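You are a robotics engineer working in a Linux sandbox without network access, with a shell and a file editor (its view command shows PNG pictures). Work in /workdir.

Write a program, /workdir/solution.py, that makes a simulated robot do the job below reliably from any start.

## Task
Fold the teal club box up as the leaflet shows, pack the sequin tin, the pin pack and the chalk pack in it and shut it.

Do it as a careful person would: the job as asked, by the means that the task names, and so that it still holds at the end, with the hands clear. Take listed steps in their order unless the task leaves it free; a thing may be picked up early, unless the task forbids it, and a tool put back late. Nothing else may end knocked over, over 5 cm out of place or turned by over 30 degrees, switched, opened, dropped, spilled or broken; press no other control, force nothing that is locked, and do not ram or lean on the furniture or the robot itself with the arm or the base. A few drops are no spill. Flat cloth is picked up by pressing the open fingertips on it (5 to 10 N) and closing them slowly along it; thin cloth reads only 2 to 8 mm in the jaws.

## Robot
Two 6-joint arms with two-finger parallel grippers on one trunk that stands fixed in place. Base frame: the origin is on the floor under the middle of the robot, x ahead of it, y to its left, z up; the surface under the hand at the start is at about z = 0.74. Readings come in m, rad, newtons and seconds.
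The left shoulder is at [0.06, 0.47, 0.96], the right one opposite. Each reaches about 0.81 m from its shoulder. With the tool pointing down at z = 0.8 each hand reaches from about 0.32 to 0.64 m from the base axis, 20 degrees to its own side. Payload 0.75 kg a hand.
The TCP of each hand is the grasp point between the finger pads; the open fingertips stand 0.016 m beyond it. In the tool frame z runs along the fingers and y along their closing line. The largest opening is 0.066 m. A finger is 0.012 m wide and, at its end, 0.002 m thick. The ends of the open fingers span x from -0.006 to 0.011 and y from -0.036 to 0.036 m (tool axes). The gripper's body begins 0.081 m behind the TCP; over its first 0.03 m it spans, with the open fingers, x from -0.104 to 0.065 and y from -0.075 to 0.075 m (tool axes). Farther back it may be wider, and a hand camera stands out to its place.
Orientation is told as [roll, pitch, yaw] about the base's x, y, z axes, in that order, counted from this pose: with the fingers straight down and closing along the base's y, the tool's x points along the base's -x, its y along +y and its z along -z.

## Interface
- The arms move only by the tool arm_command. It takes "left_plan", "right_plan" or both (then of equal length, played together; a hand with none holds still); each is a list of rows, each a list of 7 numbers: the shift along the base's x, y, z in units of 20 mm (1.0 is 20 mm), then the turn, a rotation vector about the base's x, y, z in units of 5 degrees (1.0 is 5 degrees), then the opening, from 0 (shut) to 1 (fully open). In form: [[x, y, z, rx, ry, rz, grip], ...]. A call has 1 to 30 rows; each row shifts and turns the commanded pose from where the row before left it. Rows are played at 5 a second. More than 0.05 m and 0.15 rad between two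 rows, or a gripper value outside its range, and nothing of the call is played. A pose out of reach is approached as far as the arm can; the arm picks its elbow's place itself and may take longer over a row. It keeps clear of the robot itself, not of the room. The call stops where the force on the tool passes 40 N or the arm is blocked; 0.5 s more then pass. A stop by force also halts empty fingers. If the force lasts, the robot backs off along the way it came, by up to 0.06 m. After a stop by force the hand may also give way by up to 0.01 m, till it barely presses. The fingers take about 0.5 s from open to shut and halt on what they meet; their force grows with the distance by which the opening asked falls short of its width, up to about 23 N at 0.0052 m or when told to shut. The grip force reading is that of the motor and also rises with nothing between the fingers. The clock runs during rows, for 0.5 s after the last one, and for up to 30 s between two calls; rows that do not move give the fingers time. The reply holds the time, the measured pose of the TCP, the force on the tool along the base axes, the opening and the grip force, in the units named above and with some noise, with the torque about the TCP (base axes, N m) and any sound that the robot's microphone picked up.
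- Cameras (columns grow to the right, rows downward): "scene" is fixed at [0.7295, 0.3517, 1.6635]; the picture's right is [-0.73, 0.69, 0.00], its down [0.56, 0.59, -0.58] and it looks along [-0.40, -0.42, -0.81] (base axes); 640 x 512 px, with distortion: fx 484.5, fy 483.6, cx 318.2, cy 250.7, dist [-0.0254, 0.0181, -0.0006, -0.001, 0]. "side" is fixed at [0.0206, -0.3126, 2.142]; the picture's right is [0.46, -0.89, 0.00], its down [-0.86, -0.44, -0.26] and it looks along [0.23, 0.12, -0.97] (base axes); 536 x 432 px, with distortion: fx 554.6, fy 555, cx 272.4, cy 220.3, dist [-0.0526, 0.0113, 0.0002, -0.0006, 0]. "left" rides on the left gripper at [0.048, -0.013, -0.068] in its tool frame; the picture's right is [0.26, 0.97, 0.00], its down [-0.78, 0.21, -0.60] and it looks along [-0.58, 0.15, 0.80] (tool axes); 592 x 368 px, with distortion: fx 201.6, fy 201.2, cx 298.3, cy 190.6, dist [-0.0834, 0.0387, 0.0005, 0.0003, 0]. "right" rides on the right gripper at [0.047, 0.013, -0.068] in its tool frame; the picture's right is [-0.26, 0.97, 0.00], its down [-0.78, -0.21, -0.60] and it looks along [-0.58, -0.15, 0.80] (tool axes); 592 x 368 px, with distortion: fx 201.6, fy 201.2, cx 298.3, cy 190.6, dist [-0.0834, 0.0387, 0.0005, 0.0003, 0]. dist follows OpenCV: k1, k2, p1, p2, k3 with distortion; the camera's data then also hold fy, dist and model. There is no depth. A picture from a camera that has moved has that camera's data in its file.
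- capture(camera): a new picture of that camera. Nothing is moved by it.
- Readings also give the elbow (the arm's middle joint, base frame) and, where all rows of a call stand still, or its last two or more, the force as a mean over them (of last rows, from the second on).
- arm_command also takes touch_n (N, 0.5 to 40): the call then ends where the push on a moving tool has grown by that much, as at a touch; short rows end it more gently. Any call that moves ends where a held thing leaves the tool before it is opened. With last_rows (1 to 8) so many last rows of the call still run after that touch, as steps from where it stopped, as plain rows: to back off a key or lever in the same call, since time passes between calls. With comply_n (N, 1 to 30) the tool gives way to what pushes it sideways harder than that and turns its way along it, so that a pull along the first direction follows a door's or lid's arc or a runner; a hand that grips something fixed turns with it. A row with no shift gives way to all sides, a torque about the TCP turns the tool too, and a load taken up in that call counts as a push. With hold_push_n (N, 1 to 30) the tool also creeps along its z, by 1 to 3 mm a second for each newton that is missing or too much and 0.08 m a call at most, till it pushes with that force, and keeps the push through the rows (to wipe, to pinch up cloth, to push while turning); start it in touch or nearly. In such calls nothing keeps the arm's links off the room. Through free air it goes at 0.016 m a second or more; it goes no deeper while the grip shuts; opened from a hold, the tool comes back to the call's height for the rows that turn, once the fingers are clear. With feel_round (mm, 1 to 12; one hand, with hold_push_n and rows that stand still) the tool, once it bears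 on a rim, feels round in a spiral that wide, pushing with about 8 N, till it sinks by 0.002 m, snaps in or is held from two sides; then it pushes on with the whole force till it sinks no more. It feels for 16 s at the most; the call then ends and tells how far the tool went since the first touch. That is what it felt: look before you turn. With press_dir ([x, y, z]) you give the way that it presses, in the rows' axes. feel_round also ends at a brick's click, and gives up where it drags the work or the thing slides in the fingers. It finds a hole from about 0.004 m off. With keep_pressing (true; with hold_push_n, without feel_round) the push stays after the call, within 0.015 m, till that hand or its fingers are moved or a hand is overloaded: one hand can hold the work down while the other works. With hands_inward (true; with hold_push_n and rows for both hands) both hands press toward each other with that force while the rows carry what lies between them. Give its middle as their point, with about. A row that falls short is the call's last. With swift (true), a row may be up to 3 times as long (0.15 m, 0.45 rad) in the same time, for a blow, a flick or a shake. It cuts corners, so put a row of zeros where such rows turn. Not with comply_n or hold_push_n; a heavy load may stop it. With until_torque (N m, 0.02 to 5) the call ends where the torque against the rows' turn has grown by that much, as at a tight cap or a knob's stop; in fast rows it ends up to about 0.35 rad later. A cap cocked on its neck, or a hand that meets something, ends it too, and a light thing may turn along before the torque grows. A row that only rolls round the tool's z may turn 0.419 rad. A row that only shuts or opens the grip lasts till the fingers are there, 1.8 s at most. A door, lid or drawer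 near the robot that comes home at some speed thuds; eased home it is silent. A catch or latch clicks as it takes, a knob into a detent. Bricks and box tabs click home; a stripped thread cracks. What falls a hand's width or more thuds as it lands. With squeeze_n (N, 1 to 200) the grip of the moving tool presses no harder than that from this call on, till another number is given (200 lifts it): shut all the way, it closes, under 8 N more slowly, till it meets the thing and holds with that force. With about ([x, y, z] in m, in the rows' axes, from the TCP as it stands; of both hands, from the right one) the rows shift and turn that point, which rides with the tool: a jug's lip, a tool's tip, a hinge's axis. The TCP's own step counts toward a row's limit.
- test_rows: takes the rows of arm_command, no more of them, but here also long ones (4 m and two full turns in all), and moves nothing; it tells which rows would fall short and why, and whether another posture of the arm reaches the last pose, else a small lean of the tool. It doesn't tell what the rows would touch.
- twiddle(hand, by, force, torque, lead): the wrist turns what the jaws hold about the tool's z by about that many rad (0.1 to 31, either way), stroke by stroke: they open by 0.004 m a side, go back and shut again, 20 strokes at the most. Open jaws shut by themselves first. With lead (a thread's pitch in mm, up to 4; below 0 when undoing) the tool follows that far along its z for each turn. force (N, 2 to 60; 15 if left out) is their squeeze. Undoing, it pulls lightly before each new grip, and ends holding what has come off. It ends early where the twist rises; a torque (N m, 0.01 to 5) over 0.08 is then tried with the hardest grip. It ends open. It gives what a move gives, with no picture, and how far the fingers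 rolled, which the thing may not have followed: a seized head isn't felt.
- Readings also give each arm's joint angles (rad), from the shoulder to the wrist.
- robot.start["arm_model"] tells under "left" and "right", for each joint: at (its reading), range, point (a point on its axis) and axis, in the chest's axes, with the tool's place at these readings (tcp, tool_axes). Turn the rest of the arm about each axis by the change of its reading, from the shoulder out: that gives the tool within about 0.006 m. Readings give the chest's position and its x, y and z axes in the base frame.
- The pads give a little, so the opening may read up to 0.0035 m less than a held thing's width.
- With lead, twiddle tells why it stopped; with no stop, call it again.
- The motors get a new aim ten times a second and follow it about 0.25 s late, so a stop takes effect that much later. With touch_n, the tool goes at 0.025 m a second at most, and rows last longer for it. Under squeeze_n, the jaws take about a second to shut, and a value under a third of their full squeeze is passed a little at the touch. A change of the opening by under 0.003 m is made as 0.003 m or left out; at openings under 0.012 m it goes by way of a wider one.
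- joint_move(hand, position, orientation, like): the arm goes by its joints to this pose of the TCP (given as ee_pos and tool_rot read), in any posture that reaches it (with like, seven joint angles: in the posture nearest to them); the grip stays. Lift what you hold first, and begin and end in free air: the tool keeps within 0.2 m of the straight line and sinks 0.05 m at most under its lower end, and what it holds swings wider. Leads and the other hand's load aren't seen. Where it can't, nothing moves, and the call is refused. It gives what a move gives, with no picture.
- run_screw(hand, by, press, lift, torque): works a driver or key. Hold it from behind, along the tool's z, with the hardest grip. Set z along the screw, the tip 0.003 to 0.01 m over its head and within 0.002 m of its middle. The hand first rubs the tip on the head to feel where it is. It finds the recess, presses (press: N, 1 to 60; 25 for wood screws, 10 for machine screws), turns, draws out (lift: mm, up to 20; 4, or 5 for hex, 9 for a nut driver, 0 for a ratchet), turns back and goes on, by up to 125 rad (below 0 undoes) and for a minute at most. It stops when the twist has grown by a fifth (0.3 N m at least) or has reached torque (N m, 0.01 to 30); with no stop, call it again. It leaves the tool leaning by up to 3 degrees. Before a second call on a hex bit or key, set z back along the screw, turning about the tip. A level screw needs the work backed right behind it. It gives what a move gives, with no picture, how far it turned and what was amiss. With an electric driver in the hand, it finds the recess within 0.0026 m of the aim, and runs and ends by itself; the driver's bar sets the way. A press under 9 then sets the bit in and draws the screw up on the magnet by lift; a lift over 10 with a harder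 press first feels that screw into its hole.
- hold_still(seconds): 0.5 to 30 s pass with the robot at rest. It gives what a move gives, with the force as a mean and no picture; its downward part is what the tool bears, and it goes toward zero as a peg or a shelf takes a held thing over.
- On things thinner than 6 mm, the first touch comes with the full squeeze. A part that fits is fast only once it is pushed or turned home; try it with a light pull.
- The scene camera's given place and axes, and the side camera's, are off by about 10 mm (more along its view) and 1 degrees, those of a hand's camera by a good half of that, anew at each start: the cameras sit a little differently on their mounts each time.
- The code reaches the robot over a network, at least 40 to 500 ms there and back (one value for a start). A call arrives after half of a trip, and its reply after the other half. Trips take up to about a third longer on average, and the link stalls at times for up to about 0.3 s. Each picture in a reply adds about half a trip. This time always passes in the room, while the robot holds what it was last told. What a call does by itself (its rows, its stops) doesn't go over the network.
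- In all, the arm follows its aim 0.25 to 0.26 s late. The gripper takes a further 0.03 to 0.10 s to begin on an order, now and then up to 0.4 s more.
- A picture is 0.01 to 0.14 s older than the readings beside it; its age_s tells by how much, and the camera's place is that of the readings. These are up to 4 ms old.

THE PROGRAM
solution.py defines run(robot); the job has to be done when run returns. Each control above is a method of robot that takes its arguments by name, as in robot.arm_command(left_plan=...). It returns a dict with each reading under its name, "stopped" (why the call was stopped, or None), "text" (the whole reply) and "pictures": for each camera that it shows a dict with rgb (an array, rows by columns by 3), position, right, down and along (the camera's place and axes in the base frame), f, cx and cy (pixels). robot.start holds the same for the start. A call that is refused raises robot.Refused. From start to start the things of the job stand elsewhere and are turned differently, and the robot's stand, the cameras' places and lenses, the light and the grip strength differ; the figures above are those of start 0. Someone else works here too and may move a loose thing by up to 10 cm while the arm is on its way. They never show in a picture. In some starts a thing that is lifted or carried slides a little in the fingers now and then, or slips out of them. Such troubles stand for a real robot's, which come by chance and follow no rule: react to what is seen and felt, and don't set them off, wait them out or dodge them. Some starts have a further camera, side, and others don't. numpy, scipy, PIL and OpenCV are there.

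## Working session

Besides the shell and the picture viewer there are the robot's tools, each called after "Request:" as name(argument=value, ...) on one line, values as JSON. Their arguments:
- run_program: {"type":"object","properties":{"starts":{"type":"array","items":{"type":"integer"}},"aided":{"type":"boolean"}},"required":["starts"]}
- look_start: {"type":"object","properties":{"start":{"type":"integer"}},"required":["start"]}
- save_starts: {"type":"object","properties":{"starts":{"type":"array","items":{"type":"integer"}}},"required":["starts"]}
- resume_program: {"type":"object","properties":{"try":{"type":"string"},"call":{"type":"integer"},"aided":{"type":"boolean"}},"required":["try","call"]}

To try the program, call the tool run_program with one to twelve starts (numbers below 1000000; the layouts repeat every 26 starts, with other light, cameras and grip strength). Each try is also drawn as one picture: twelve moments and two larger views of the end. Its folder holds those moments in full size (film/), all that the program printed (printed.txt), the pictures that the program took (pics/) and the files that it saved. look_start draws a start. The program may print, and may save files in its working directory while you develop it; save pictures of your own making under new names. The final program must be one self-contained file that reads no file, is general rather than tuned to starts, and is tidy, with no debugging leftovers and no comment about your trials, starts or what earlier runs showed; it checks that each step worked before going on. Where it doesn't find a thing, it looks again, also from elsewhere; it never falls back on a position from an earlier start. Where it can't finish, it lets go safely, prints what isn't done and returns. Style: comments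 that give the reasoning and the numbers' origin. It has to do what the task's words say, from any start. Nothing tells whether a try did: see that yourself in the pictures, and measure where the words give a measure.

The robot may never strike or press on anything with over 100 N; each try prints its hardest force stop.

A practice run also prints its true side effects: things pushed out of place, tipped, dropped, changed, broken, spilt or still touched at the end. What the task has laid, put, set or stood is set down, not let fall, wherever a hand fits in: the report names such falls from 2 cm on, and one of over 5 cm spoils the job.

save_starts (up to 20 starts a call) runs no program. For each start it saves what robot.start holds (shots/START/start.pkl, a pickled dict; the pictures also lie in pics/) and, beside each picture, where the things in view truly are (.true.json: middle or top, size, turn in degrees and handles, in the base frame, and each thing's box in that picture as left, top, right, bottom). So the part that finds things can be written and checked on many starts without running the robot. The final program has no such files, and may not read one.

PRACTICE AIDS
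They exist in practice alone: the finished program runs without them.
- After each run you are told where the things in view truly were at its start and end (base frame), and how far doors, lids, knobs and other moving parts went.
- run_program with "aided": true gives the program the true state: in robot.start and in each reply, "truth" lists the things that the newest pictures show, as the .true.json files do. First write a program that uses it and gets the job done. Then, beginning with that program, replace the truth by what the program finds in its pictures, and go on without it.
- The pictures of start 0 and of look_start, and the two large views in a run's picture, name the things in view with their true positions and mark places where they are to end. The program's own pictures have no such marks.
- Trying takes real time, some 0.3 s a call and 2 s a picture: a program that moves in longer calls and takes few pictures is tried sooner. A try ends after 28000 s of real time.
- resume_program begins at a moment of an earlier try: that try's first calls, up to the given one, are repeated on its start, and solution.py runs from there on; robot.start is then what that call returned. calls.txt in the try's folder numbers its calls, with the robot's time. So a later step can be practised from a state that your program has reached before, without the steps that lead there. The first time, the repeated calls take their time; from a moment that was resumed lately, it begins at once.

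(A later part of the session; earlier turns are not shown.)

```bash
cd /workdir; ls dev runs | head -100; wc -l dev/*.py; cat dev/b.sh
```

```text
dev:
a_kin.py
arms0.py
b.sh
b_rig.py
box0.py
c_box.py
cal1.py
cal2.py
cam.py
e_plan.py
exp0.py
f_hands.py
g_fold.py
grip1.py
k1.py
kin.py
lag1.py
lag2.py
lag3.py
lay.py
mont.py
o_map.py
o_map2.py
o_map3.py
o_stiff.py
old
outl.py
outl_lib.py
t5.py
t6.py
t7.py
t_job.py
util.py
x_dbg.py

runs:
003_start3
004_start24
005_start24
006_start24
007_start24
008_start24
009_start24
010_start24
011_start11
011_start12
011_start23
012_start11
013_start23
014_start23
015_start23
016_start23
017_start23
018_start23
019_start23
020_start23
021_start23
022_start23
023_start23
024_start23
025_start23
026_start23
027_start23
028_start23
  161 dev/a_kin.py
   35 dev/arms0.py
  151 dev/b_rig.py
   19 dev/box0.py
   87 dev/c_box.py
   20 dev/cal1.py
   38 dev/cal2.py
   16 dev/cam.py
  135 dev/e_plan.py
   23 dev/exp0.py
  145 dev/f_hands.py
  154 dev/g_fold.py
   20 dev/grip1.py
   15 dev/k1.py
   36 dev/kin.py
   10 dev/lag1.py
   19 dev/lag2.py
   13 dev/lag3.py
   11 dev/lay.py
   15 dev/mont.py
   15 dev/o_map.py
   20 dev/o_map2.py
   11 dev/o_map3.py
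   16 dev/o_stiff.py
   55 dev/outl.py
   40 dev/outl_lib.py
    4 dev/t5.py
   19 dev/t6.py
   20 dev/t7.py
   12 dev/t_job.py
   11 dev/util.py
   50 dev/x_dbg.py
 1396 total
#!/bin/sh
cd /workdir/dev; cat a_kin.py b_rig.py c_box.py e_plan.py f_hands.py g_fold.py x_dbg.py "$@" > ../solution.py; python3 -m pyflakes ../solution.py 2>/dev/null | head; python3 -m py_compile ../solution.py
```

```bash
cd /workdir/dev; cat a_kin.py b_rig.py
```

```text
import cv2
import numpy as np
from scipy.ndimage import map_coordinates
from scipy.optimize import least_squares
from scipy.spatial.distance import cdist
from scipy.spatial.transform import Rotation

rad, deg, norm = np.radians, np.degrees, np.linalg.norm
MM = 1e-3
UP, ZERO = np.array([0., 0., 1.]), np.zeros(3)
TABLE = 0.74


def vec(*values):
    return np.array(values, float)


def unit(v):
    return v / (norm(v, axis=-1, keepdims=True) + 1e-12)


def spin(rotation_vector):
    return Rotation.from_rotvec(rotation_vector).as_matrix()


def turn_between(first, second):
    """The rotation vector, in base axes, that takes the first orientation to the second."""
    return Rotation.from_matrix(second @ np.swapaxes(first, -1, -2)).as_rotvec()


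def about(axis, angle):
    """Rotation matrices about the coordinate axis 0, 1 or 2, for an array of angles."""
    i, j = (axis + 1) % 3, (axis + 2) % 3
    matrix = np.zeros(np.shape(angle) + (3, 3))
    matrix[..., axis, axis] = 1
    matrix[..., i, i] = matrix[..., j, j] = np.cos(angle)
    matrix[..., j, i] = np.sin(angle)
    matrix[..., i, j] = -np.sin(angle)
    return matrix


def steps(first, last, step):
    """Evenly spaced values from first to last, both included, at most step apart."""
    return np.linspace(first, last, int(np.ceil(np.abs(np.subtract(last, first)).max() / step - 1e-9)) + 1)


def tool_axes(pointing, closing):
    """Tool orientation with the fingers along pointing and the jaws' line nearest to closing."""
    z = unit(pointing)
    y = unit(closing - z * (z @ closing))
    return np.column_stack([np.cross(y, z), y, z])


def level(azimuth):
    return vec(np.cos(rad(azimuth)), np.sin(rad(azimuth)), 0)


def leaning(heading, tilt):
    """The direction that is tilt degrees off straight down, toward the level direction heading."""
    return unit(heading * vec(1, 1, 0)) * np.sin(rad(tilt)) - UP * np.cos(rad(tilt))


# ---------------------------------------------------------------- the arms

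# Link lengths and joint ranges as robot.start["arm_model"] gives them.
UPPER_ARM, ELBOW_OFFSET, FOREARM, TOOL = np.hypot(.3, .06), np.arctan2(.06, .3), .3, .1997
JOINT_LOW = vec(-3.054, -1.815, .035, -3.054, -1.833, -3.054)
JOINT_HIGH = vec(3.054, 1.2217, 3.107, 3.054, 2.199, 3.054)
FLANGE = np.array([[0, 0, 1.], [0, 1, 0], [-1, 0, 0]])
DOWN = np.diag([-1., 1, -1])
FULL_OPENING = .0659
FINGERTIP = vec(.0025, 0, .016)
TIP_HALF = vec(.0066, .0023)
# A finger's corners at its tip and 36 mm behind it, from the tip of its pad.
FINGER_CORNERS = np.array([[x, y, z] for xs, ys, z in (((-6.6, 6.6), (0, 2), 0), ((-17.5, 12.5), (0, 16), -36))
                           for x in xs for y in ys]) * MM

# The servos: stiffness (N m / rad), the band in which friction holds a joint (rad),
# and the sag for each N m of the arm's own weight (rad).
STIFFNESS = vec(74, 220, 245, 62, 88, 12)
DEAD_BAND = rad([.22, .15, .33, .12, .1, .33])
LOAD_BAND = rad([0, .09, 0, 0, 0, 0])
SAG = rad([0, .14, .15, .6, .5, 0])

# The gripper as balls (x, y, z, radius; mm, tool axes). A finger's y counts from its pad.
FINGER_BALLS = np.array([[2, 2, 11, 4], [2, 4, 0, 7], [1, 8, -18, 11], [-9, 13, -40, 13], [12, 13, -40, 13],
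                         [-13, 15, -60, 16], [16, 15, -58, 17]]) * MM
BODY_BALLS = np.array([[-2, y, -88, 21] for y in (-58, -29, 0, 29, 58)]
                      + [[-5, 0, -117, 31], [0, 0, -160, 32], [0, 0, -200, 30], [53, 0, -84, 22],
                         [-50, 0, -123, 15], [-87, -9, -116, 29], [-87, 9, -116, 29]]) * MM
LINK_SHARES = np.linspace(.15, 1, 7)[:, None]
BALL_RADII = np.r_[FINGER_BALLS[:, 3], FINGER_BALLS[:, 3], BODY_BALLS[:, 3], [.03] * 7, [.04] * 7]
FINGERS, TIPS = np.arange(len(BALL_RADII)) < 2 * len(FINGER_BALLS), BALL_RADII < .012


class Chain:
    """Kinematics of one arm. The left arm is the right one's mirror image. All work on arrays of poses."""

    def __init__(self, name):
        self.name = name
        self.mirror = vec(1, -1 if name == 'left' else 1, 1)
        self.shoulder = vec(.06, -.47, .96) * self.mirror

    def links(self, q):
        """Elbow, wrist, TCP and tool axes for the joint angles q."""
        q = np.moveaxis(np.asarray(q), -1, 0)
        waist = about(2, q[0])
        elbow = (waist @ about(1, q[1] + ELBOW_OFFSET))[..., 2] * UPPER_ARM
        axes = waist @ about(1, q[1] + q[2] - np.pi / 2)
        wrist = elbow + axes[..., 0] * FOREARM
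        axes = axes @ about(0, q[3]) @ about(1, q[4]) @ about(0, q[5]) @ FLANGE
        places = [p * self.mirror + self.shoulder for p in (elbow, wrist, wrist + axes[..., 2] * TOOL)]
        return *places, axes * np.outer(self.mirror, self.mirror)

    def pose(self, q):
        return self.links(q)[2:]

    def point(self, q, on_tool=FINGERTIP):
        place, axes = self.pose(q)
        return place + (axes @ np.asarray(on_tool)[..., None])[..., 0]

    def solve(self, place, axes):
        """Joint angles with the elbow up and the wrist bent down; a pose beyond reach gives a straight elbow."""
        axes = axes * np.outer(self.mirror, self.mirror)
        x, y, z = np.moveaxis((place - self.shoulder) * self.mirror - axes[..., 2] * TOOL, -1, 0)
        span = np.clip(np.sqrt(x * x + y * y + z * z), .02, UPPER_ARM + FOREARM - 1e-9)
        q0 = np.arctan2(y, x)
        q1 = (np.arctan2(np.hypot(x, y), z) - ELBOW_OFFSET
              - np.arccos((UPPER_ARM ** 2 + span ** 2 - FOREARM ** 2) / (2 * UPPER_ARM * span)))
        q2 = ELBOW_OFFSET + np.arccos((span ** 2 - UPPER_ARM ** 2 - FOREARM ** 2) / (2 * UPPER_ARM * FOREARM))
        m = np.swapaxes(about(2, q0) @ about(1, q1 + q2 - np.pi / 2), -1, -2) @ axes @ FLANGE.T
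        return np.stack([q0, q1, q2, np.arctan2(m[..., 1, 0], -m[..., 2, 0]), np.arccos(np.clip(m[..., 0, 0], -1, 1)),
                         np.arctan2(m[..., 0, 1], m[..., 0, 2])], -1)

    def torques(self, q, force, on_tool=FINGERTIP):
        """Joint torques with which a point of the tool pushes with that force."""
        here = self.point(q, on_tool)
        return np.stack([np.sum((self.point(q + nudge, on_tool) - here) * force, -1) / 1e-6
                         for nudge in np.eye(6) * 1e-6], -1)

    def weight(self, q):
        """The torques that the arm's own weight puts on the joints; its three links have 0.8, 0.7 and 0.9 kg."""
        def energy(angles):
            elbow, wrist, _, axes = self.links(angles)
            return 9.81 * ((.8 * .7 + .7 * .45) * elbow + (.7 * .55 + .9) * wrist + .9 * .11 * axes[..., 2])[..., 2]
        return np.stack([(energy(q) - energy(q + nudge)) / 1e-6 for nudge in np.eye(6) * 1e-6], -1)

    def balls(self, q, opening):
        """Centres of the balls that stand for the arm, in the order of BALL_RADII."""
        elbow, wrist, place, axes = (a[..., None, :] if a.ndim == np.ndim(q) else a for a in self.links(q))
        finger = FINGER_BALLS[:, :3] + np.asarray(opening)[..., None, None] * vec(0, .5, 0)
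        hand = [place + part @ np.swapaxes(axes, -1, -2) for part in (finger, finger * vec(1, -1, 1), BODY_BALLS[:, :3])]
        return np.concatenate(hand + [wrist + LINK_SHARES * (elbow - wrist),
                                      elbow + LINK_SHARES * (self.shoulder - elbow)], -2)


def joint_room(q):
    """The least room (rad) to a joint's limit, to the straight elbow or to the straight wrist, where control is poor."""
    low = np.maximum(JOINT_LOW, [-9, -9, ELBOW_OFFSET + .17, -2.2, .15, -9])
    high = np.minimum(JOINT_HIGH, [9, 9, 9, 2.2, 9, 9])
    return np.minimum(q - low, high - q).min(-1)


class Trouble(Exception):
    """A step could not be done; the text tells which."""


class Path:
    """What one arm does row by row: its true joint angles, the torques it exerts there, and the jaws' opening."""

    def __init__(self, q, opening, torque=0.):
        self.q = np.atleast_2d(q)
        self.opening = np.broadcast_to(opening, len(self.q))
        self.torque = np.broadcast_to(torque, self.q.shape)

    def __len__(self):
        return len(self.q)

    def __add__(self, other):
        return Path(np.r_[self.q, other.q], np.r_[self.opening, other.opening], np.r_[self.torque, other.torque])

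    def __getitem__(self, rows):
        return Path(self.q[rows], self.opening[rows], self.torque[rows])

    def held(self, rows):
        """The same with its last row kept up for so many more."""
        return self[np.minimum(np.arange(len(self) + rows), len(self) - 1)]


def pad(finger, opening):
    """The tip of the finger on the tool's +y (1) or -y side (-1), or the point between the tips (0)."""
    return FINGERTIP + np.multiply.outer(np.multiply(finger, opening), vec(0, .5, 0))


class Arm(Chain):
    """One arm with what is known of its errors. Its q is the true posture; its aim is in the readings' terms."""

    def __init__(self, name, reading):
        super().__init__(name)
        self.zero = np.zeros(6)       # true joint angles less the readings
        self.mount = np.zeros(6)      # the hand camera's true place and turn less the given ones, in tool axes
        self.read(reading)
        self.aim = self.read_place, DOWN
        self.aim_doubt = vec(1, 0)    # how much of the next miss is put down to the aim's place and to its turn
        self.goal = Path(self.q, FULL_OPENING)
        self.heading = np.zeros(6)    # the way each joint last went, against its friction
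        self.trim = np.zeros(6)

    def read(self, reading):
        self.read_place = vec(*reading[self.name + '_ee_pos'])
        self.read_axes = Rotation.from_euler('xyz', reading[self.name + '_tool_rot']).as_matrix() @ DOWN
        self.opening = reading[self.name + '_opening']
        self.force = vec(*reading[self.name + '_force'])

    @property
    def q(self):
        return self.solve(self.read_place, self.read_axes) + self.zero

    def postures(self, points, axes, opening, finger=0):
        """Joint angles at which a fingertip has its lowest corner at the points."""
        corner = np.abs(axes[..., 2, :2]) @ TIP_HALF[:, None] * UP
        return self.solve(points + corner - (axes @ pad(finger, opening)[..., None])[..., 0], axes)

    def trace(self, points, axes, opening, force=ZERO, finger=0):
        """The path on which a fingertip passes the points and pushes with that force."""
        points = np.atleast_2d(points)
        q = self.postures(points, np.broadcast_to(axes, (len(points), 3, 3)), opening, finger)
        return Path(q, opening, self.torques(q, force, pad(finger, opening)))

    def tip(self, finger=0):
        """Where a fingertip's lowest corner is now."""
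        return self.point(self.q, pad(finger, self.opening)) - np.abs(self.pose(self.q)[1][2, :2]) @ TIP_HALF * UP

    def rows(self, path):
        """The rows of arm_command for a path. Each joint is aimed past its goal by its sag, its friction and the
        twist that the wanted torque takes."""
        aims = []
        for q, change, torque, weight in zip(path.q, np.diff(np.r_[self.goal.q, path.q], axis=0), path.torque,
                                             self.weight(path.q)):
            # In a joint that stands still the friction fades, and the lead against it would turn into a push.
            fading = .3 if torque.any() and np.abs(change).max() < 1e-5 else 1
            self.heading = np.clip(self.heading * fading + change / rad(.08), -1, 1)
            aims.append(q + torque / STIFFNESS + self.heading * (DEAD_BAND + LOAD_BAND * np.abs(weight)) - SAG * weight)
        places, axes = self.pose(aims - self.zero + self.trim)
        places, axes = np.r_[[self.aim[0]], places], np.r_[[self.aim[1]], axes]
        self.aim, self.goal = (places[-1], axes[-1]), path[-1:]
        return np.c_[np.diff(places, axis=0) / .02, deg(turn_between(axes[:-1], axes[1:])) / 5,
                     np.clip(path.opening / FULL_OPENING, 0, 1)]

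    def learn_aim(self):
        """The true aim is not told at the start or after a stop. A miss in free air shows how far off ours is."""
        (place, axes), (goal, goal_axes) = self.pose(self.q), self.pose(self.goal.q[-1])
        self.aim = (self.aim[0] + self.aim_doubt[0] * (place - goal),
                    spin(self.aim_doubt[1] * turn_between(goal_axes, axes)) @ self.aim[1])
        self.aim_doubt = np.maximum(self.aim_doubt / (1 + self.aim_doubt), .08)


class Rig:
    """Both arms."""

    def __init__(self, robot):
        self.robot = robot
        self.reply = robot.start
        self.arms = {name: Arm(name, robot.start) for name in ('left', 'right')}

    def other(self, arm):
        return self.arms['left' if arm.name == 'right' else 'right']

    def take(self, reply):
        self.reply = reply
        for arm in self.arms.values():
            arm.read(reply)

    def play(self, paths, **options):
        """Plays the arms' paths together and tells whether they ran to their end."""
        length = max(map(len, paths.values()))
        plans = {arm: arm.rows(path.held(length - len(path))) for arm, path in paths.items()}
        # A row may go 0.05 m and 0.15 rad, which is 2.5 and 1.72 in its units; longer ones are split.
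        parts = np.ceil(np.max([np.maximum(norm(p[:, :3], axis=1) / 2.45, norm(p[:, 3:6], axis=1) / 1.68)
                                for p in plans.values()] + [np.ones(length)], axis=0)).astype(int)
        plans = {arm: np.repeat(np.c_[p[:, :6] / parts[:, None], p[:, 6]], parts, axis=0) for arm, p in plans.items()}
        for first in range(0, parts.sum(), 30):
            self.take(self.robot.arm_command(**{arm.name + '_plan': plan[first:first + 30].tolist()
                                                for arm, plan in plans.items()}, **options))
            if self.reply['stopped'] or 'out of reach' in self.reply['text']:
                log('STOP', self.reply['stopped'], odd(self.reply))
                for arm in self.arms.values():
                    arm.aim, arm.aim_doubt = (arm.read_place, arm.read_axes), vec(1, 1)
                    arm.goal = Path(arm.q, arm.goal.opening)
                return False
        record(self, paths)
        return True

    def settle(self, arm, within=.6 * MM, tries=3):
        """Brings an arm that is in free air onto its goal."""
        for _ in range(tries):
            miss = arm.goal.q[-1] - arm.q
            if norm(arm.point(arm.goal.q[-1]) - arm.point(arm.q)) < within:
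                break
            # A joint that has to turn back must cross its dead band first.
            back = (np.abs(miss) > rad(.06)) & (miss * arm.heading < 0)
            arm.heading = np.where(back, np.sign(miss), arm.heading)
            arm.trim = arm.trim + np.where(back, -.3, .8) * miss
            self.play({arm: arm.goal})


def swing(first, last, opening, pace=1.):
    """The path straight through joint space; at pace 1 a row turns no joint by more than 0.09 rad, the wrist's roll by
    0.14 rad."""
    rows = np.ceil((np.abs(last - first) / vec(.08, .08, .09, .14, .12, .14)).max() / pace) + 1
    share = np.arange(1, rows + 1)[:, None] / rows
    return Path(first + (last - first) * share, opening)
```

```bash
cd /workdir/dev; cat c_box.py e_plan.py
```

```text
# ---------------------------------------------------------------- the box

CARD = 3 * MM
CREASE_STOP = 140


def mirrored(outline):
    return [(-x, y) for x, y in outline[::-1]]


def symmetric(half):
    return half + mirrored(half)


# The flat blank in mm, measured from pictures: x to its right, y toward the lid, the origin in the base's middle.
# Each panel has its parent, a point on its crease, the direction away from the crease, and its outline.
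PANELS = {
    'base': (None, (0, 0), (0, 1), symmetric([(86.5, -81.6), (86.5, 81.6)])),
    'front': ('base', (0, -81.6), (0, -1), symmetric([(85, -129.6), (85, -81.6)])),
    'top': ('front', (0, -129.6), (0, -1), symmetric([(83, -136.4), (83, -129.6)])),
    'inner': ('top', (0, -136.4), (0, -1), symmetric([(30, -182.5), (32, -185), (63, -185), (65, -182.5),
                                                      (81.5, -182.5), (81.5, -136.4)])),
    'back': ('base', (0, 81.6), (0, 1), symmetric([(85, 81.6), (85, 129.6)])),
    'lid': ('back', (0, 129.6), (0, 1), symmetric([(82, 129.6), (82, 282.5)])),
    'flap': ('lid', (0, 282.5), (0, 1), symmetric([(77, 282.5), (65, 322)])),
    'right side': ('base', (86.5, 0), (1, 0), [(86.5, -78.3), (134.5, -78.3), (134.5, 78.3), (86.5, 78.3)]),
    'right front ear': ('right side', (88.5, -78.3), (0, -1),
                        [(88.5, -78.3), (88.5, -137), (122.5, -137), (133, -118), (133, -78.3)]),
    'right back ear': ('right side', (88.5, 78.3), (0, 1),
                       [(88.5, 78.3), (133, 78.3), (133, 113), (122.5, 132), (88.5, 132)]),
    'right wing': ('lid', (82, 0), (1, 0),
                   [(82, 132.5), (91, 140), (101, 150), (112, 162), (121, 177), (121, 261), (82, 276.5)]),
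}
PANELS.update({name.replace('right', 'left'): (parent.replace('right', 'left'), (-crease[0], crease[1]),
                                               (-away[0], away[1]), mirrored(outline))
               for name, (parent, crease, away, outline) in PANELS.items() if 'right' in name})
OUTLINES = {name: np.array(panel[3]) * MM for name, panel in PANELS.items()}


class Box:
    """Where the box is (x, y of the base's middle, yaw in degrees) and how far each crease is folded (degrees)."""

    def __init__(self, state):
        self.state = {name: 0. for name in PANELS} | state
        self.axes = about(2, rad(self.state['yaw']))
        self.middle = vec(self.state['x'], self.state['y'], TABLE + CARD / 2)
        self.frames = {'base': (self.axes, self.middle)}

    def changed(self, changes):
        return Box(self.state | changes)

    def frame(self, name):
        """Rotation and shift that take a panel from its place in the flat blank to the base frame."""
        if name not in self.frames:
            parent, crease, away, _ = PANELS[name]
            axes, shift = self.frame(parent)
            fold = about(1, -away[0] * rad(self.state[name])) if away[0] else about(0, away[1] * rad(self.state[name]))
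            crease = vec(*crease, 0) * MM
            self.frames[name] = axes @ fold, shift + axes @ (crease - fold @ crease)
        return self.frames[name]

    def at(self, name, x, y, z=0):
        """The point of a panel at x, y of the flat blank, z off the card's middle toward its inner face (mm)."""
        axes, shift = self.frame(name)
        return shift + axes @ vec(x, y, z) * MM

    def away(self, name):
        return self.frame(name)[0] @ vec(*PANELS[name][2], 0)

    def inward(self, name):
        return self.frame(name)[0][:, 2]

    def corners(self, name):
        axes, shift = self.frame(name)
        return OUTLINES[name] @ axes[:, :2].T + shift

    def distance(self, points, without=()):
        """Distance from the points to the nearest panel, each taken as the rectangle round it."""
        least = np.inf
        for name in PANELS.keys() - set(without):
            axes, shift = self.frame(name)
            local = (points - shift) @ axes
            inside = np.clip(local, [*OUTLINES[name].min(0), -CARD / 2], [*OUTLINES[name].max(0), CARD / 2])
            least = np.minimum(least, norm(local - inside, axis=-1))
        return least


# ---------------------------------------------------------------- planning the moves

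PLATE_FRONT, PLATE_TOP = .185, .835
UPPER_ARM_BALLS = np.arange(len(BALL_RADII)) >= len(BALL_RADII) - len(LINK_SHARES)


def room_gap(balls):
    """Each ball's distance from the table, the robot's plate and the leaflet's stand."""
    x, y, z = np.moveaxis(balls, -1, 0)
    table = np.where(FINGERS, 1, z - TABLE)
    plate = np.where(UPPER_ARM_BALLS, 1, np.hypot(np.maximum(x - PLATE_FRONT, 0), np.maximum(z - PLATE_TOP, 0)))
    leaflet = np.maximum((.60 - x) * .87 + (z - TABLE) * .5, np.abs(y + .12) - .30)
    return np.minimum(np.minimum(table, plate), leaflet) - BALL_RADII


def arm_gap(postures, swept):
    """For each of an arm's postures, given as balls, the least distance from all that the other arm sweeps."""
    radii = np.resize(BALL_RADII, swept.size // 3)
    gaps = (cdist(postures.reshape(-1, 3), swept.reshape(-1, 3)) - radii).min(1)
    return (gaps.reshape(postures.shape[:-1]) - BALL_RADII).min(-1)


class Way:
    """Row by row: where a fingertip is, its push, the jaws' opening, and the box as it should then stand."""

    def __init__(self, box, point, opening=0., force=ZERO):
        self.boxes, self.points, self.openings, self.forces = [box], [point], [opening], [force]

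    def to(self, point=None, force=None, opening=None, box=None, step=.012, rows=1):
        """Goes on evenly to these values, in so many rows at least; what isn't given stays."""
        if point is not None:
            rows = max(rows, int(np.ceil(norm(point - self.points[-1]) / step)))
        for values, last in (self.points, point), (self.forces, force), (self.openings, opening):
            values.extend(np.linspace(values[-1], values[-1] if last is None else last, rows + 1)[1:])
        self.boxes.extend([box or self.boxes[-1]] * rows)
        return self

    def by(self, shift, **others):
        return self.to(self.points[-1] + shift, **others)

    def onward(self):
        """A new way that begins where this one ends."""
        return Way(self.boxes[-1], self.points[-1], self.openings[-1], self.forces[-1])

    def pieces(self, rows):
        for first in range(0, len(self.points) - 1, rows):
            piece = self.onward()
            piece.boxes, piece.points, piece.openings, piece.forces = (
                values[first:first + rows + 1] for values in (self.boxes, self.points, self.openings, self.forces))
            yield piece

    def samples(self):
        """The ends and a row for about every 25 mm."""
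        gone = np.r_[0, np.cumsum(norm(np.diff(self.points, axis=0), axis=1))]
        rows = {*np.unique(gone // .025, return_index=True)[1], len(gone) - 1}
        return [(self.boxes[row], self.points[row], self.openings[row]) for row in sorted(rows)]


class Grip:
    """How a hand follows its ways: the tool's axes, which finger leads (see pad), and how far its tip stands out past
    the ways. The merit ranks the choices."""

    def __init__(self, arm, axes, finger=0, merit=0., beyond=0.):
        self.arm, self.axes, self.finger, self.merit, self.offset = arm, axes, finger, merit, axes[:, 2] * beyond
        self.ways, self.swept = [], None

    def path(self, way, shift=ZERO):
        return self.arm.trace(np.array(way.points) + self.offset + shift, self.axes, np.array(way.openings),
                              np.array(way.forces), self.finger)

    def tip(self):
        """Where the point that follows the ways is now."""
        return self.arm.tip(self.finger) - self.offset


def pad_grips(arm, outward, tilt):
    """Grips whose outer finger has its pad toward -outward and is tilted to reach under. They don't lean sideways:
    on one corner the tip slips off the card's edge."""
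    return [Grip(arm, tool_axes(leaning(-outward, tilt), outward * finger), finger) for finger in (1, -1)]


def tip_grips(arm, point, tilts, beyond=0.):
    """Grips for the shut fingers' tip at any roll, leaning more or less away from the shoulder."""
    away = deg(np.arctan2(*(point - arm.shoulder)[1::-1]))
    return [Grip(arm, tool_axes(leaning(level(away + turn), tilt), level(away + turn + 90)) @ about(2, rad(roll)), 0,
                 (tilts[0] - tilt) * .008, beyond)
            for tilt in tilts for turn in (range(-75, 76, 25) if tilt else [0]) for roll in range(0, 360, 45)]


def rated(grips, ways, things, bare=FINGERS, meanwhile=()):
    """Those grips of one arm that can follow the ways. Ample room adds 1 to the merit, the least allowed adds 0.
    The balls marked as bare may touch the box. At the ways' end the hand also keeps clear of the boxes in meanwhile."""
    arm = grips[0].arm
    axes, fingers, offsets = map(np.array, zip(*((g.axes, g.finger, g.offset) for g in grips)))
    ease, swept = np.ones(len(grips)), []
    samples = [sample for way in ways for sample in way.samples()]
    for box, point, opening in samples + [(box, *samples[-1][1:]) for box in meanwhile]:
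        q = arm.postures(point + offsets, axes, opening, fingers)
        balls = arm.balls(q, opening)
        gap = np.minimum(room_gap(balls) - .004, np.where(bare, 1, box.distance(balls) - BALL_RADII - .002))
        ease = np.min([ease, joint_room(q) / .25, gap.min(-1) / .02, thing_gap(balls, things).min(-1) / .01], axis=0)
        swept.append(balls)
    for grip, room, balls in zip(grips, ease, np.swapaxes(swept, 0, 1)):
        grip.ways, grip.swept, grip.merit = ways, balls, grip.merit + room
    return [grip for grip, room in zip(grips, ease) if room > 0]


def thing_gap(balls, things):
    gap = np.ones(balls.shape[:-1])
    for thing in things:
        gap = np.minimum(gap, thing.distance(balls) - BALL_RADII)
    return gap


def best_pair(workers, holders, fit=lambda worker, holder: 0):
    """The working and the holding grip that have most merit together and keep clear of each other."""
    best, found = -np.inf, None
    holders = sorted(holders, key=lambda grip: -grip.merit)
    for worker in sorted(workers, key=lambda grip: -grip.merit):
        merits = [(worker.merit + holder.merit + fit(worker, holder), holder) for holder in holders
                  if holder.arm is not worker.arm]
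        merits.sort(key=lambda entry: -entry[0])
        for first in range(0, len(merits), 100):
            batch = [(merit, holder) for merit, holder in merits[first:first + 100] if merit > best]
            if not batch:
                break
            gaps = arm_gap(np.array([holder.swept[-1] for _, holder in batch]), worker.swept)
            for (merit, holder), gap in zip(batch, gaps):
                merit += min(0, (gap - .04) / .02)
                if gap > .012 and merit > best:
                    best, found = merit, (worker, holder)
    log('pair', len(workers), len(holders), round(best, 2), *([found[0].arm.name, round(found[0].merit, 2), round(found[1].merit, 2), arm_gap(found[1].swept[-1], found[0].swept) * 1000] if found else []))
    return found
```

```bash
cd /workdir/dev; cat f_hands.py g_fold.py
```

```text
# ---------------------------------------------------------------- the hands at work

HOLD = 22           # N on the card: the table's friction then takes most of the other hand's push
SLIDE = 10          # N on the card for sliding it
TABLE_FRICTION = .35
TILTS = 15, 28, 40, 50
TORQUE = .21        # N m that it takes to turn a crease


class Hands(Rig):
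    """Both arms with what is known of the things on the table."""

    def __init__(self, robot):
        super().__init__(robot)
        self.box = None
        self.items = {}
        self.front_hand, self.lid_hand = self.arms['right'], self.arms['left']
        self.holds = {}     # for a hand that presses on the box: its grip

    def obstacles(self):
        return list(self.items.values())

    def clearance(self, arm, path):
        """Row by row, how far a path keeps from everything else."""
        balls, other = arm.balls(path.q, path.opening), self.other(arm)
        gaps = [room_gap(balls), thing_gap(balls, self.obstacles()), balls[..., 2] - TABLE - BALL_RADII]
        if self.box:
            gaps.append(self.box.distance(balls) - BALL_RADII)
        return np.minimum(np.min(gaps, axis=(0, 2)), arm_gap(balls, other.balls(other.q, other.opening)) - .01)

    def home(self, arm):
        """High and to the hand's own side, out of the other hand's and the cameras' way."""
        return arm.postures(vec(.33, -.40, .93) * arm.mirror, DOWN, 0)

    def route(self, arm, goal, opening):
        """The shortest of some ways round that keeps 25 mm from everything, or else as far as its two ends do."""
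        def raised(q, rise, back):
            place, axes = arm.pose(q)
            return arm.solve(place + UP * rise + unit((arm.shoulder - place) * vec(1, 1, 0)) * back, axes)

        start, home = arm.goal.q[-1], self.home(arm)
        detours = [[[]] + [[via] for via in (raised(q, rise, back) for rise in (.04, .09, .16) for back in (0, .06))
                           if joint_room(via) > 0] for q in (start, goal)]
        routes = [[start, *out, *middle, *back, goal] for out in detours[0] for back in detours[1] for middle in ([], [home])]
        paths = sorted((sum((swing(a, b, opening) for a, b in zip(r[1:], r[2:])), swing(r[0], r[1], opening))
                        for r in routes), key=len)
        wanted = min(.025, self.clearance(arm, Path([start, goal], opening)).min() - .002)
        gaps = []
        for path in paths:
            gaps.append(self.clearance(arm, path).min())
            if gaps[-1] >= wanted:
                return path
        if max(gaps) < min(.004, wanted):
            raise Trouble(f'the {arm.name} arm has no free way')
        return paths[np.argmax(gaps)]

    def go(self, arm, goal, opening):
        """Takes an arm through free air to a posture."""
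        arm.trim = np.zeros(6)
        for _ in range(3):
            if self.play({arm: self.route(arm, goal, opening)}):
                return arm.learn_aim()
        raise Trouble(f'the {arm.name} arm was stopped on its way')

    def park(self, *arms):
        for arm in arms or self.arms.values():
            self.let_go(arm)
            if np.abs(arm.goal.q[-1] - self.home(arm)).max() > .01:
                self.go(arm, self.home(arm), arm.goal.opening[-1])

    def approach(self, grip):
        """Brings the hand to the start of its first way; the other hand makes room if it has to."""
        first, other = grip.path(grip.ways[0])[:1], self.other(grip.arm)
        if other not in self.holds and arm_gap(other.balls(other.q, other.opening), grip.swept) < .05:
            self.park(other)
        self.go(grip.arm, first.q[0], first.opening[0])

    def follow(self, grip, way, shift=ZERO):
        """Follows a way and returns how far from its end the fingertip is left. A holding hand pushes back."""
        paths = {grip.arm: grip.path(way, shift)[1:]}
        for arm, hold in self.holds.items():
            forces = -UP * HOLD - np.array(way.forces[1:]) * vec(.75, .75, 0)
            paths[arm] = Path(np.repeat(arm.goal.q, len(forces), 0), 0., arm.torques(arm.goal.q, forces))
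        if not self.play(paths):
            raise Trouble(f'the {grip.arm.name} hand was stopped')
        return grip.tip() - way.points[-1] - shift

    def holding_grips(self, spots, arms, meanwhile):
        """All grips with which a hand can press on one of the spots (panel, x, y) of the box."""
        found = []
        for arm in arms:
            for spot in spots:
                point = self.box.at(*spot, 1.5)
                way = Way(self.box, point + UP * .07).to(point + UP * .004, step=.015)
                found += rated(tip_grips(arm, point, TILTS), [way], self.obstacles(), TIPS, meanwhile)
        return found

    def hold(self, grip):
        if self.holds.get(grip.arm) is grip:
            return
        self.let_go(grip.arm)
        self.approach(grip)
        down = grip.ways[0].onward().by(-UP * .004).to(force=-UP * HOLD, rows=3)
        self.play({grip.arm: grip.path(grip.ways[0]) + grip.path(down)})
        self.holds[grip.arm], grip.place = grip, grip.arm.tip()
        say(self, 'hold', grip.arm)

    def let_go(self, arm):
        grip = self.holds.pop(arm, None)
        if grip:
            self.play({arm: grip.path(Way(self.box, arm.tip()).by(UP * .002).by(UP * .066, step=.02))})

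    def slide(self, x, y, yaw, spots):
        """Both hands press on the card and take it to a new place; a fingertip grips the card better than the table does.
        The spots are two lists of (panel, x, y)."""
        first = vec(*(self.box.state[key] for key in ('x', 'y', 'yaw')))
        change = vec(x, y, yaw) - first
        change[2] = (change[2] + 180) % 360 - 180
        boxes = [self.box.changed(dict(zip(('x', 'y', 'yaw'), first + change * share)))
                 for share in steps(0, 1, 1 / max(norm(change[:2]) / .008, abs(change[2]) / 2.5, 4))]
        choices = []
        for arm, places in zip((self.front_hand, self.lid_hand), spots):
            choices.append([])
            for spot in places:
                points = [box.at(*spot, 1.5) for box in boxes]
                down = Way(self.box, points[0] + UP * .07).to(points[0] + UP * .004, step=.015)
                along = down.onward().by(-UP * .004).to(force=-UP * SLIDE, rows=3)
                for box, point, last in zip(boxes[1:], points[1:], points):
                    along.to(point, (unit(point - last) * TABLE_FRICTION - UP) * SLIDE, box=box)
                along.to(rows=2)
                up = along.onward().by(UP * .002, force=ZERO).by(UP * .06, step=.02)
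                choices[-1] += rated(tip_grips(arm, points[0], TILTS), [down, along, up], self.obstacles(), TIPS)
        pair = best_pair(sorted(choices[0], key=lambda grip: -grip.merit)[:20], choices[1])
        if not pair:
            raise Trouble('the hands cannot both reach the box to slide it')
        for arm in self.arms.values():
            self.let_go(arm)
        for grip in pair:
            self.approach(grip)
        for part in range(3):
            self.play({grip.arm: grip.path(grip.ways[part])[1:] for grip in pair})
            [say(self, 'slide', grip) for grip in pair if part == 1]
        self.box = boxes[-1]


# ---------------------------------------------------------------- folding

def crease_force(box, crease, point):
    """The push square to the card with which a fingertip at that point keeps a crease turning."""
    parent, spot, _, _ = PANELS[crease]
    axis = np.cross(box.away(crease), box.inward(crease))
    lever = np.cross(axis, point - box.at(parent, *spot))
    return lever * TORQUE / (lever @ lever)


def prying_ways(box, crease, edge, top, push):
    """A flat panel leaves no gap for a finger. So the fingertip pushes against its cut edge and lifts it by friction."""
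    foot, out = box.at(*edge, -1.5), box.away(crease)
    down = Way(box, foot + out * .008 + UP * .06, FULL_OPENING).by(-UP * .055)
    touch = down.onward().by(-UP * .005, force=-UP * 5, rows=2).to(foot, step=.003).to(force=-out * push - UP * 5, rows=4)
    touch.to(force=-out * push - UP * 2, rows=2)
    lift = touch.onward()
    for angle in steps(0, top, top / 14):
        bent = box.changed({crease: angle})
        point = bent.at(*edge, -1.5)
        lift.to(point, crease_force(bent, crease, point) * min(1, .6 + angle / 10) - bent.away(crease) * push, box=bent)
    lift.to(rows=3)
    off = lift.onward().by(bent.away(crease) * .008, force=ZERO, rows=3)
    return [down, touch, lift, off.to(foot + out * .008 + UP * (point - foot)[2])]


def sweeping_way(box, crease, edge, top, tilt):
    """The pad goes under a raised edge and carries it round; past upright the fingertip presses on the card's face."""
    rest, out = box.state[crease], box.changed({crease: 0}).away(crease)
    rim, down = box.at(*edge, -1.5), leaning(-out, tilt)
    under = min(rim[2] - TABLE - MM, .014)
    way = Way(box, rim + out * .01 + UP * .015, FULL_OPENING).to(rim + out * .008 + down * under, step=.008)
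    way.to(rim + down * under, step=.003)
    for angle in steps(rest, top, 4.5 * .048 / norm(rim - box.at(crease, *PANELS[crease][1]))):
        bent = box.changed({crease: angle})
        rim = bent.at(*edge, -1.5)
        point = rim + (down if angle < 90 - tilt else -bent.away(crease)) * np.interp(angle, [50, 80], [under, .014])
        turning = crease_force(bent, crease, rim if angle < 90 - tilt else point)
        way.to(point, turning - bent.away(crease) * norm(turning) * np.interp(angle, [20, 60], [1.5, 0]), box=bent)
    return way


def easing_way(way, rest, crease):
    """Back along a sweep till the crease is at rest, so that the panel doesn't snap back, and then up."""
    back = way.onward()
    for box, point in list(zip(way.boxes, way.points))[::-3]:
        if box.state[crease] > rest - 25:
            back.to(point, ZERO, box=box, step=.02)
    return back.by(UP * .04, step=.02)


def ear_ways(box, ear, grip=None):
    """A fingertip goes round an ear's upright crease. It pushes low down and far out; higher up, the side wall would
    give way instead. The way stands back by as much as the grip's finger sticks out toward the ear."""
    _, (x, y), _, _ = PANELS[ear]
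    way, rest = None, box.state[ear]
    for angle in steps(rest - 15, CREASE_STOP, 8):
        bent = box.changed({ear: angle})
        point = bent.at(ear, np.sign(x) * 95, y + np.sign(y) * np.interp(angle, [30, 90], [42, 37]), -1.5)
        if grip:
            point = point - bent.inward(ear) * (FINGER_CORNERS * vec(1, grip.finger, 1) @ grip.axes.T @ bent.inward(ear)).max()
        point[2] = TABLE + .012
        way = way or Way(box, point + UP * .085 - bent.inward(ear) * .012, .04).by(-UP * .045, step=.015).to(point)
        way.to(point, crease_force(bent, ear, point) * (angle > rest), box=bent.changed({ear: max(angle, rest)}))
    return [way, easing_way(way, CREASE_STOP * .6, ear).by(UP * .04, step=.02)]


class Folder(Hands):

    def bring(self, x, y, yaw):
        """Slides the box to where both hands reach the next steps well."""
        for _ in range(3):
            if norm(self.box.middle[:2] - (x, y)) < .012 and abs((self.box.state['yaw'] - yaw + 180) % 360 - 180) < 3.5:
                return
            self.slide(x, y, yaw, [[('base', x, y) for x in (-30, 30) for y in (-30, 20)],
                                   [('lid', x, y) for x in (-35, 35) for y in (170, 230)]])
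            self.look()

    def plan_fold(self, crease, edges, spots, top, pried):
        box, tilt = self.box, 8
        out, workers = box.changed({crease: 0}).away(crease), []
        for edge in edges:
            sweep = sweeping_way(box.changed({crease: pried * .36}), crease, edge, top, tilt)
            ways = prying_ways(box, crease, edge, pried, 13) + [sweep, easing_way(sweep, top * .6, crease)]
            for arm in self.arms.values():
                workers += rated(pad_grips(arm, out, tilt), ways, self.obstacles())

        def fit(worker, holder):
            # A hold that is out of line with the push lets the blank turn.
            across = abs(np.cross(worker.ways[0].points[-1] - holder.ways[0].points[-1], out)[2])
            return -(across / .06) ** 2
        return workers and best_pair(workers, self.holding_grips(spots, {self.other(g.arm) for g in workers}, sweep.boxes[::-8]), fit)

    def fold_up(self, crease, edges, spots, top=CREASE_STOP + 8, pried=40):
        worker, holder = self.plan_fold(crease, edges, spots, top, pried)
        down, touch, lift, off, sweep, ease = worker.ways
        out = self.box.changed({crease: 0}).away(crease)
        self.let_go(worker.arm)
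        self.hold(holder)
        for attempt in range(3):
            self.approach(worker)
            self.follow(worker, down)
            self.settle(worker.arm)
            miss = self.follow(worker, touch)
            say(self, 'touch', worker, [crease])
            if norm(miss) < .015:
                for piece in lift.pieces(6):
                    miss = self.follow(worker, piece)
                    say(self, 'lift', worker, [crease])
            if miss @ out > -.02:
                break
            self.follow(worker, Way(self.box, worker.tip(), FULL_OPENING).by(UP * .06))
        else:
            raise Trouble('slipped')
        shift = (holder.arm.tip() - holder.place) * vec(1, 1, 0)
        self.follow(worker, off, shift)
        say(self, 'off', worker, [crease])
        self.follow(worker, sweep, shift)
        self.take(self.robot.hold_still(seconds=3))
        say(self, 'dwell', worker, [crease])
        self.follow(worker, ease, shift)
        self.look()

    def fold_side(self, side):
        sign = 1 if side == 'right' else -1
        self.fold_up(side + ' side', [(side + ' side', 134.5 * sign, y) for y in (-55, -28, 0, 28, 55)],
                     [('base', x * sign, y) for x in (-45, -10) for y in (-50, -25, 0, 25, 50)])

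    def fold_ear(self, ear):
        box, workers = self.box, []
        ways = ear_ways(box, ear)
        across, along = (unit(box.changed({ear: angle}).inward(ear) * vec(1, 1, 0)) for angle in (0, 90))
        for arm in self.arms.values():
            grips = [Grip(arm, tool_axes(leaning(across, 13) + along * np.tan(rad(lean)), -(across + along * .4) * finger),
                          finger, -abs(lean - 8) * .012) for lean in (-8, 0, 8, 18, 28, 38) for finger in (1, -1)]
            workers += rated(grips, ways, self.obstacles())
        spots = [('base', x, y) for x in (-35, 0, 35) for y in (-45, 0, 45)] + [('back', 0, 105), ('front', 0, -105)]
        holders = list(self.holds.values()) + self.holding_grips(spots, {self.other(g.arm) for g in workers}, ways[0].boxes[::-5])

        def fit(worker, holder):
            return .5 * (holder in self.holds.values()) - (norm(holder.ways[0].points[-1] - ways[0].points[-1]) / .25) ** 2
        worker, holder = best_pair(workers, holders, fit)
        worker.ways = ear_ways(box, ear, worker)
        self.let_go(worker.arm)
        self.hold(holder)
        self.approach(worker)
        for piece in worker.ways[0].pieces(6):
            self.follow(worker, piece)
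            say(self, 'ear %d' % piece.boxes[-1].state[ear], worker, [ear, PANELS[ear][0]])
        self.take(self.robot.hold_still(seconds=2))
        self.follow(worker, worker.ways[1])
        self.look()
```

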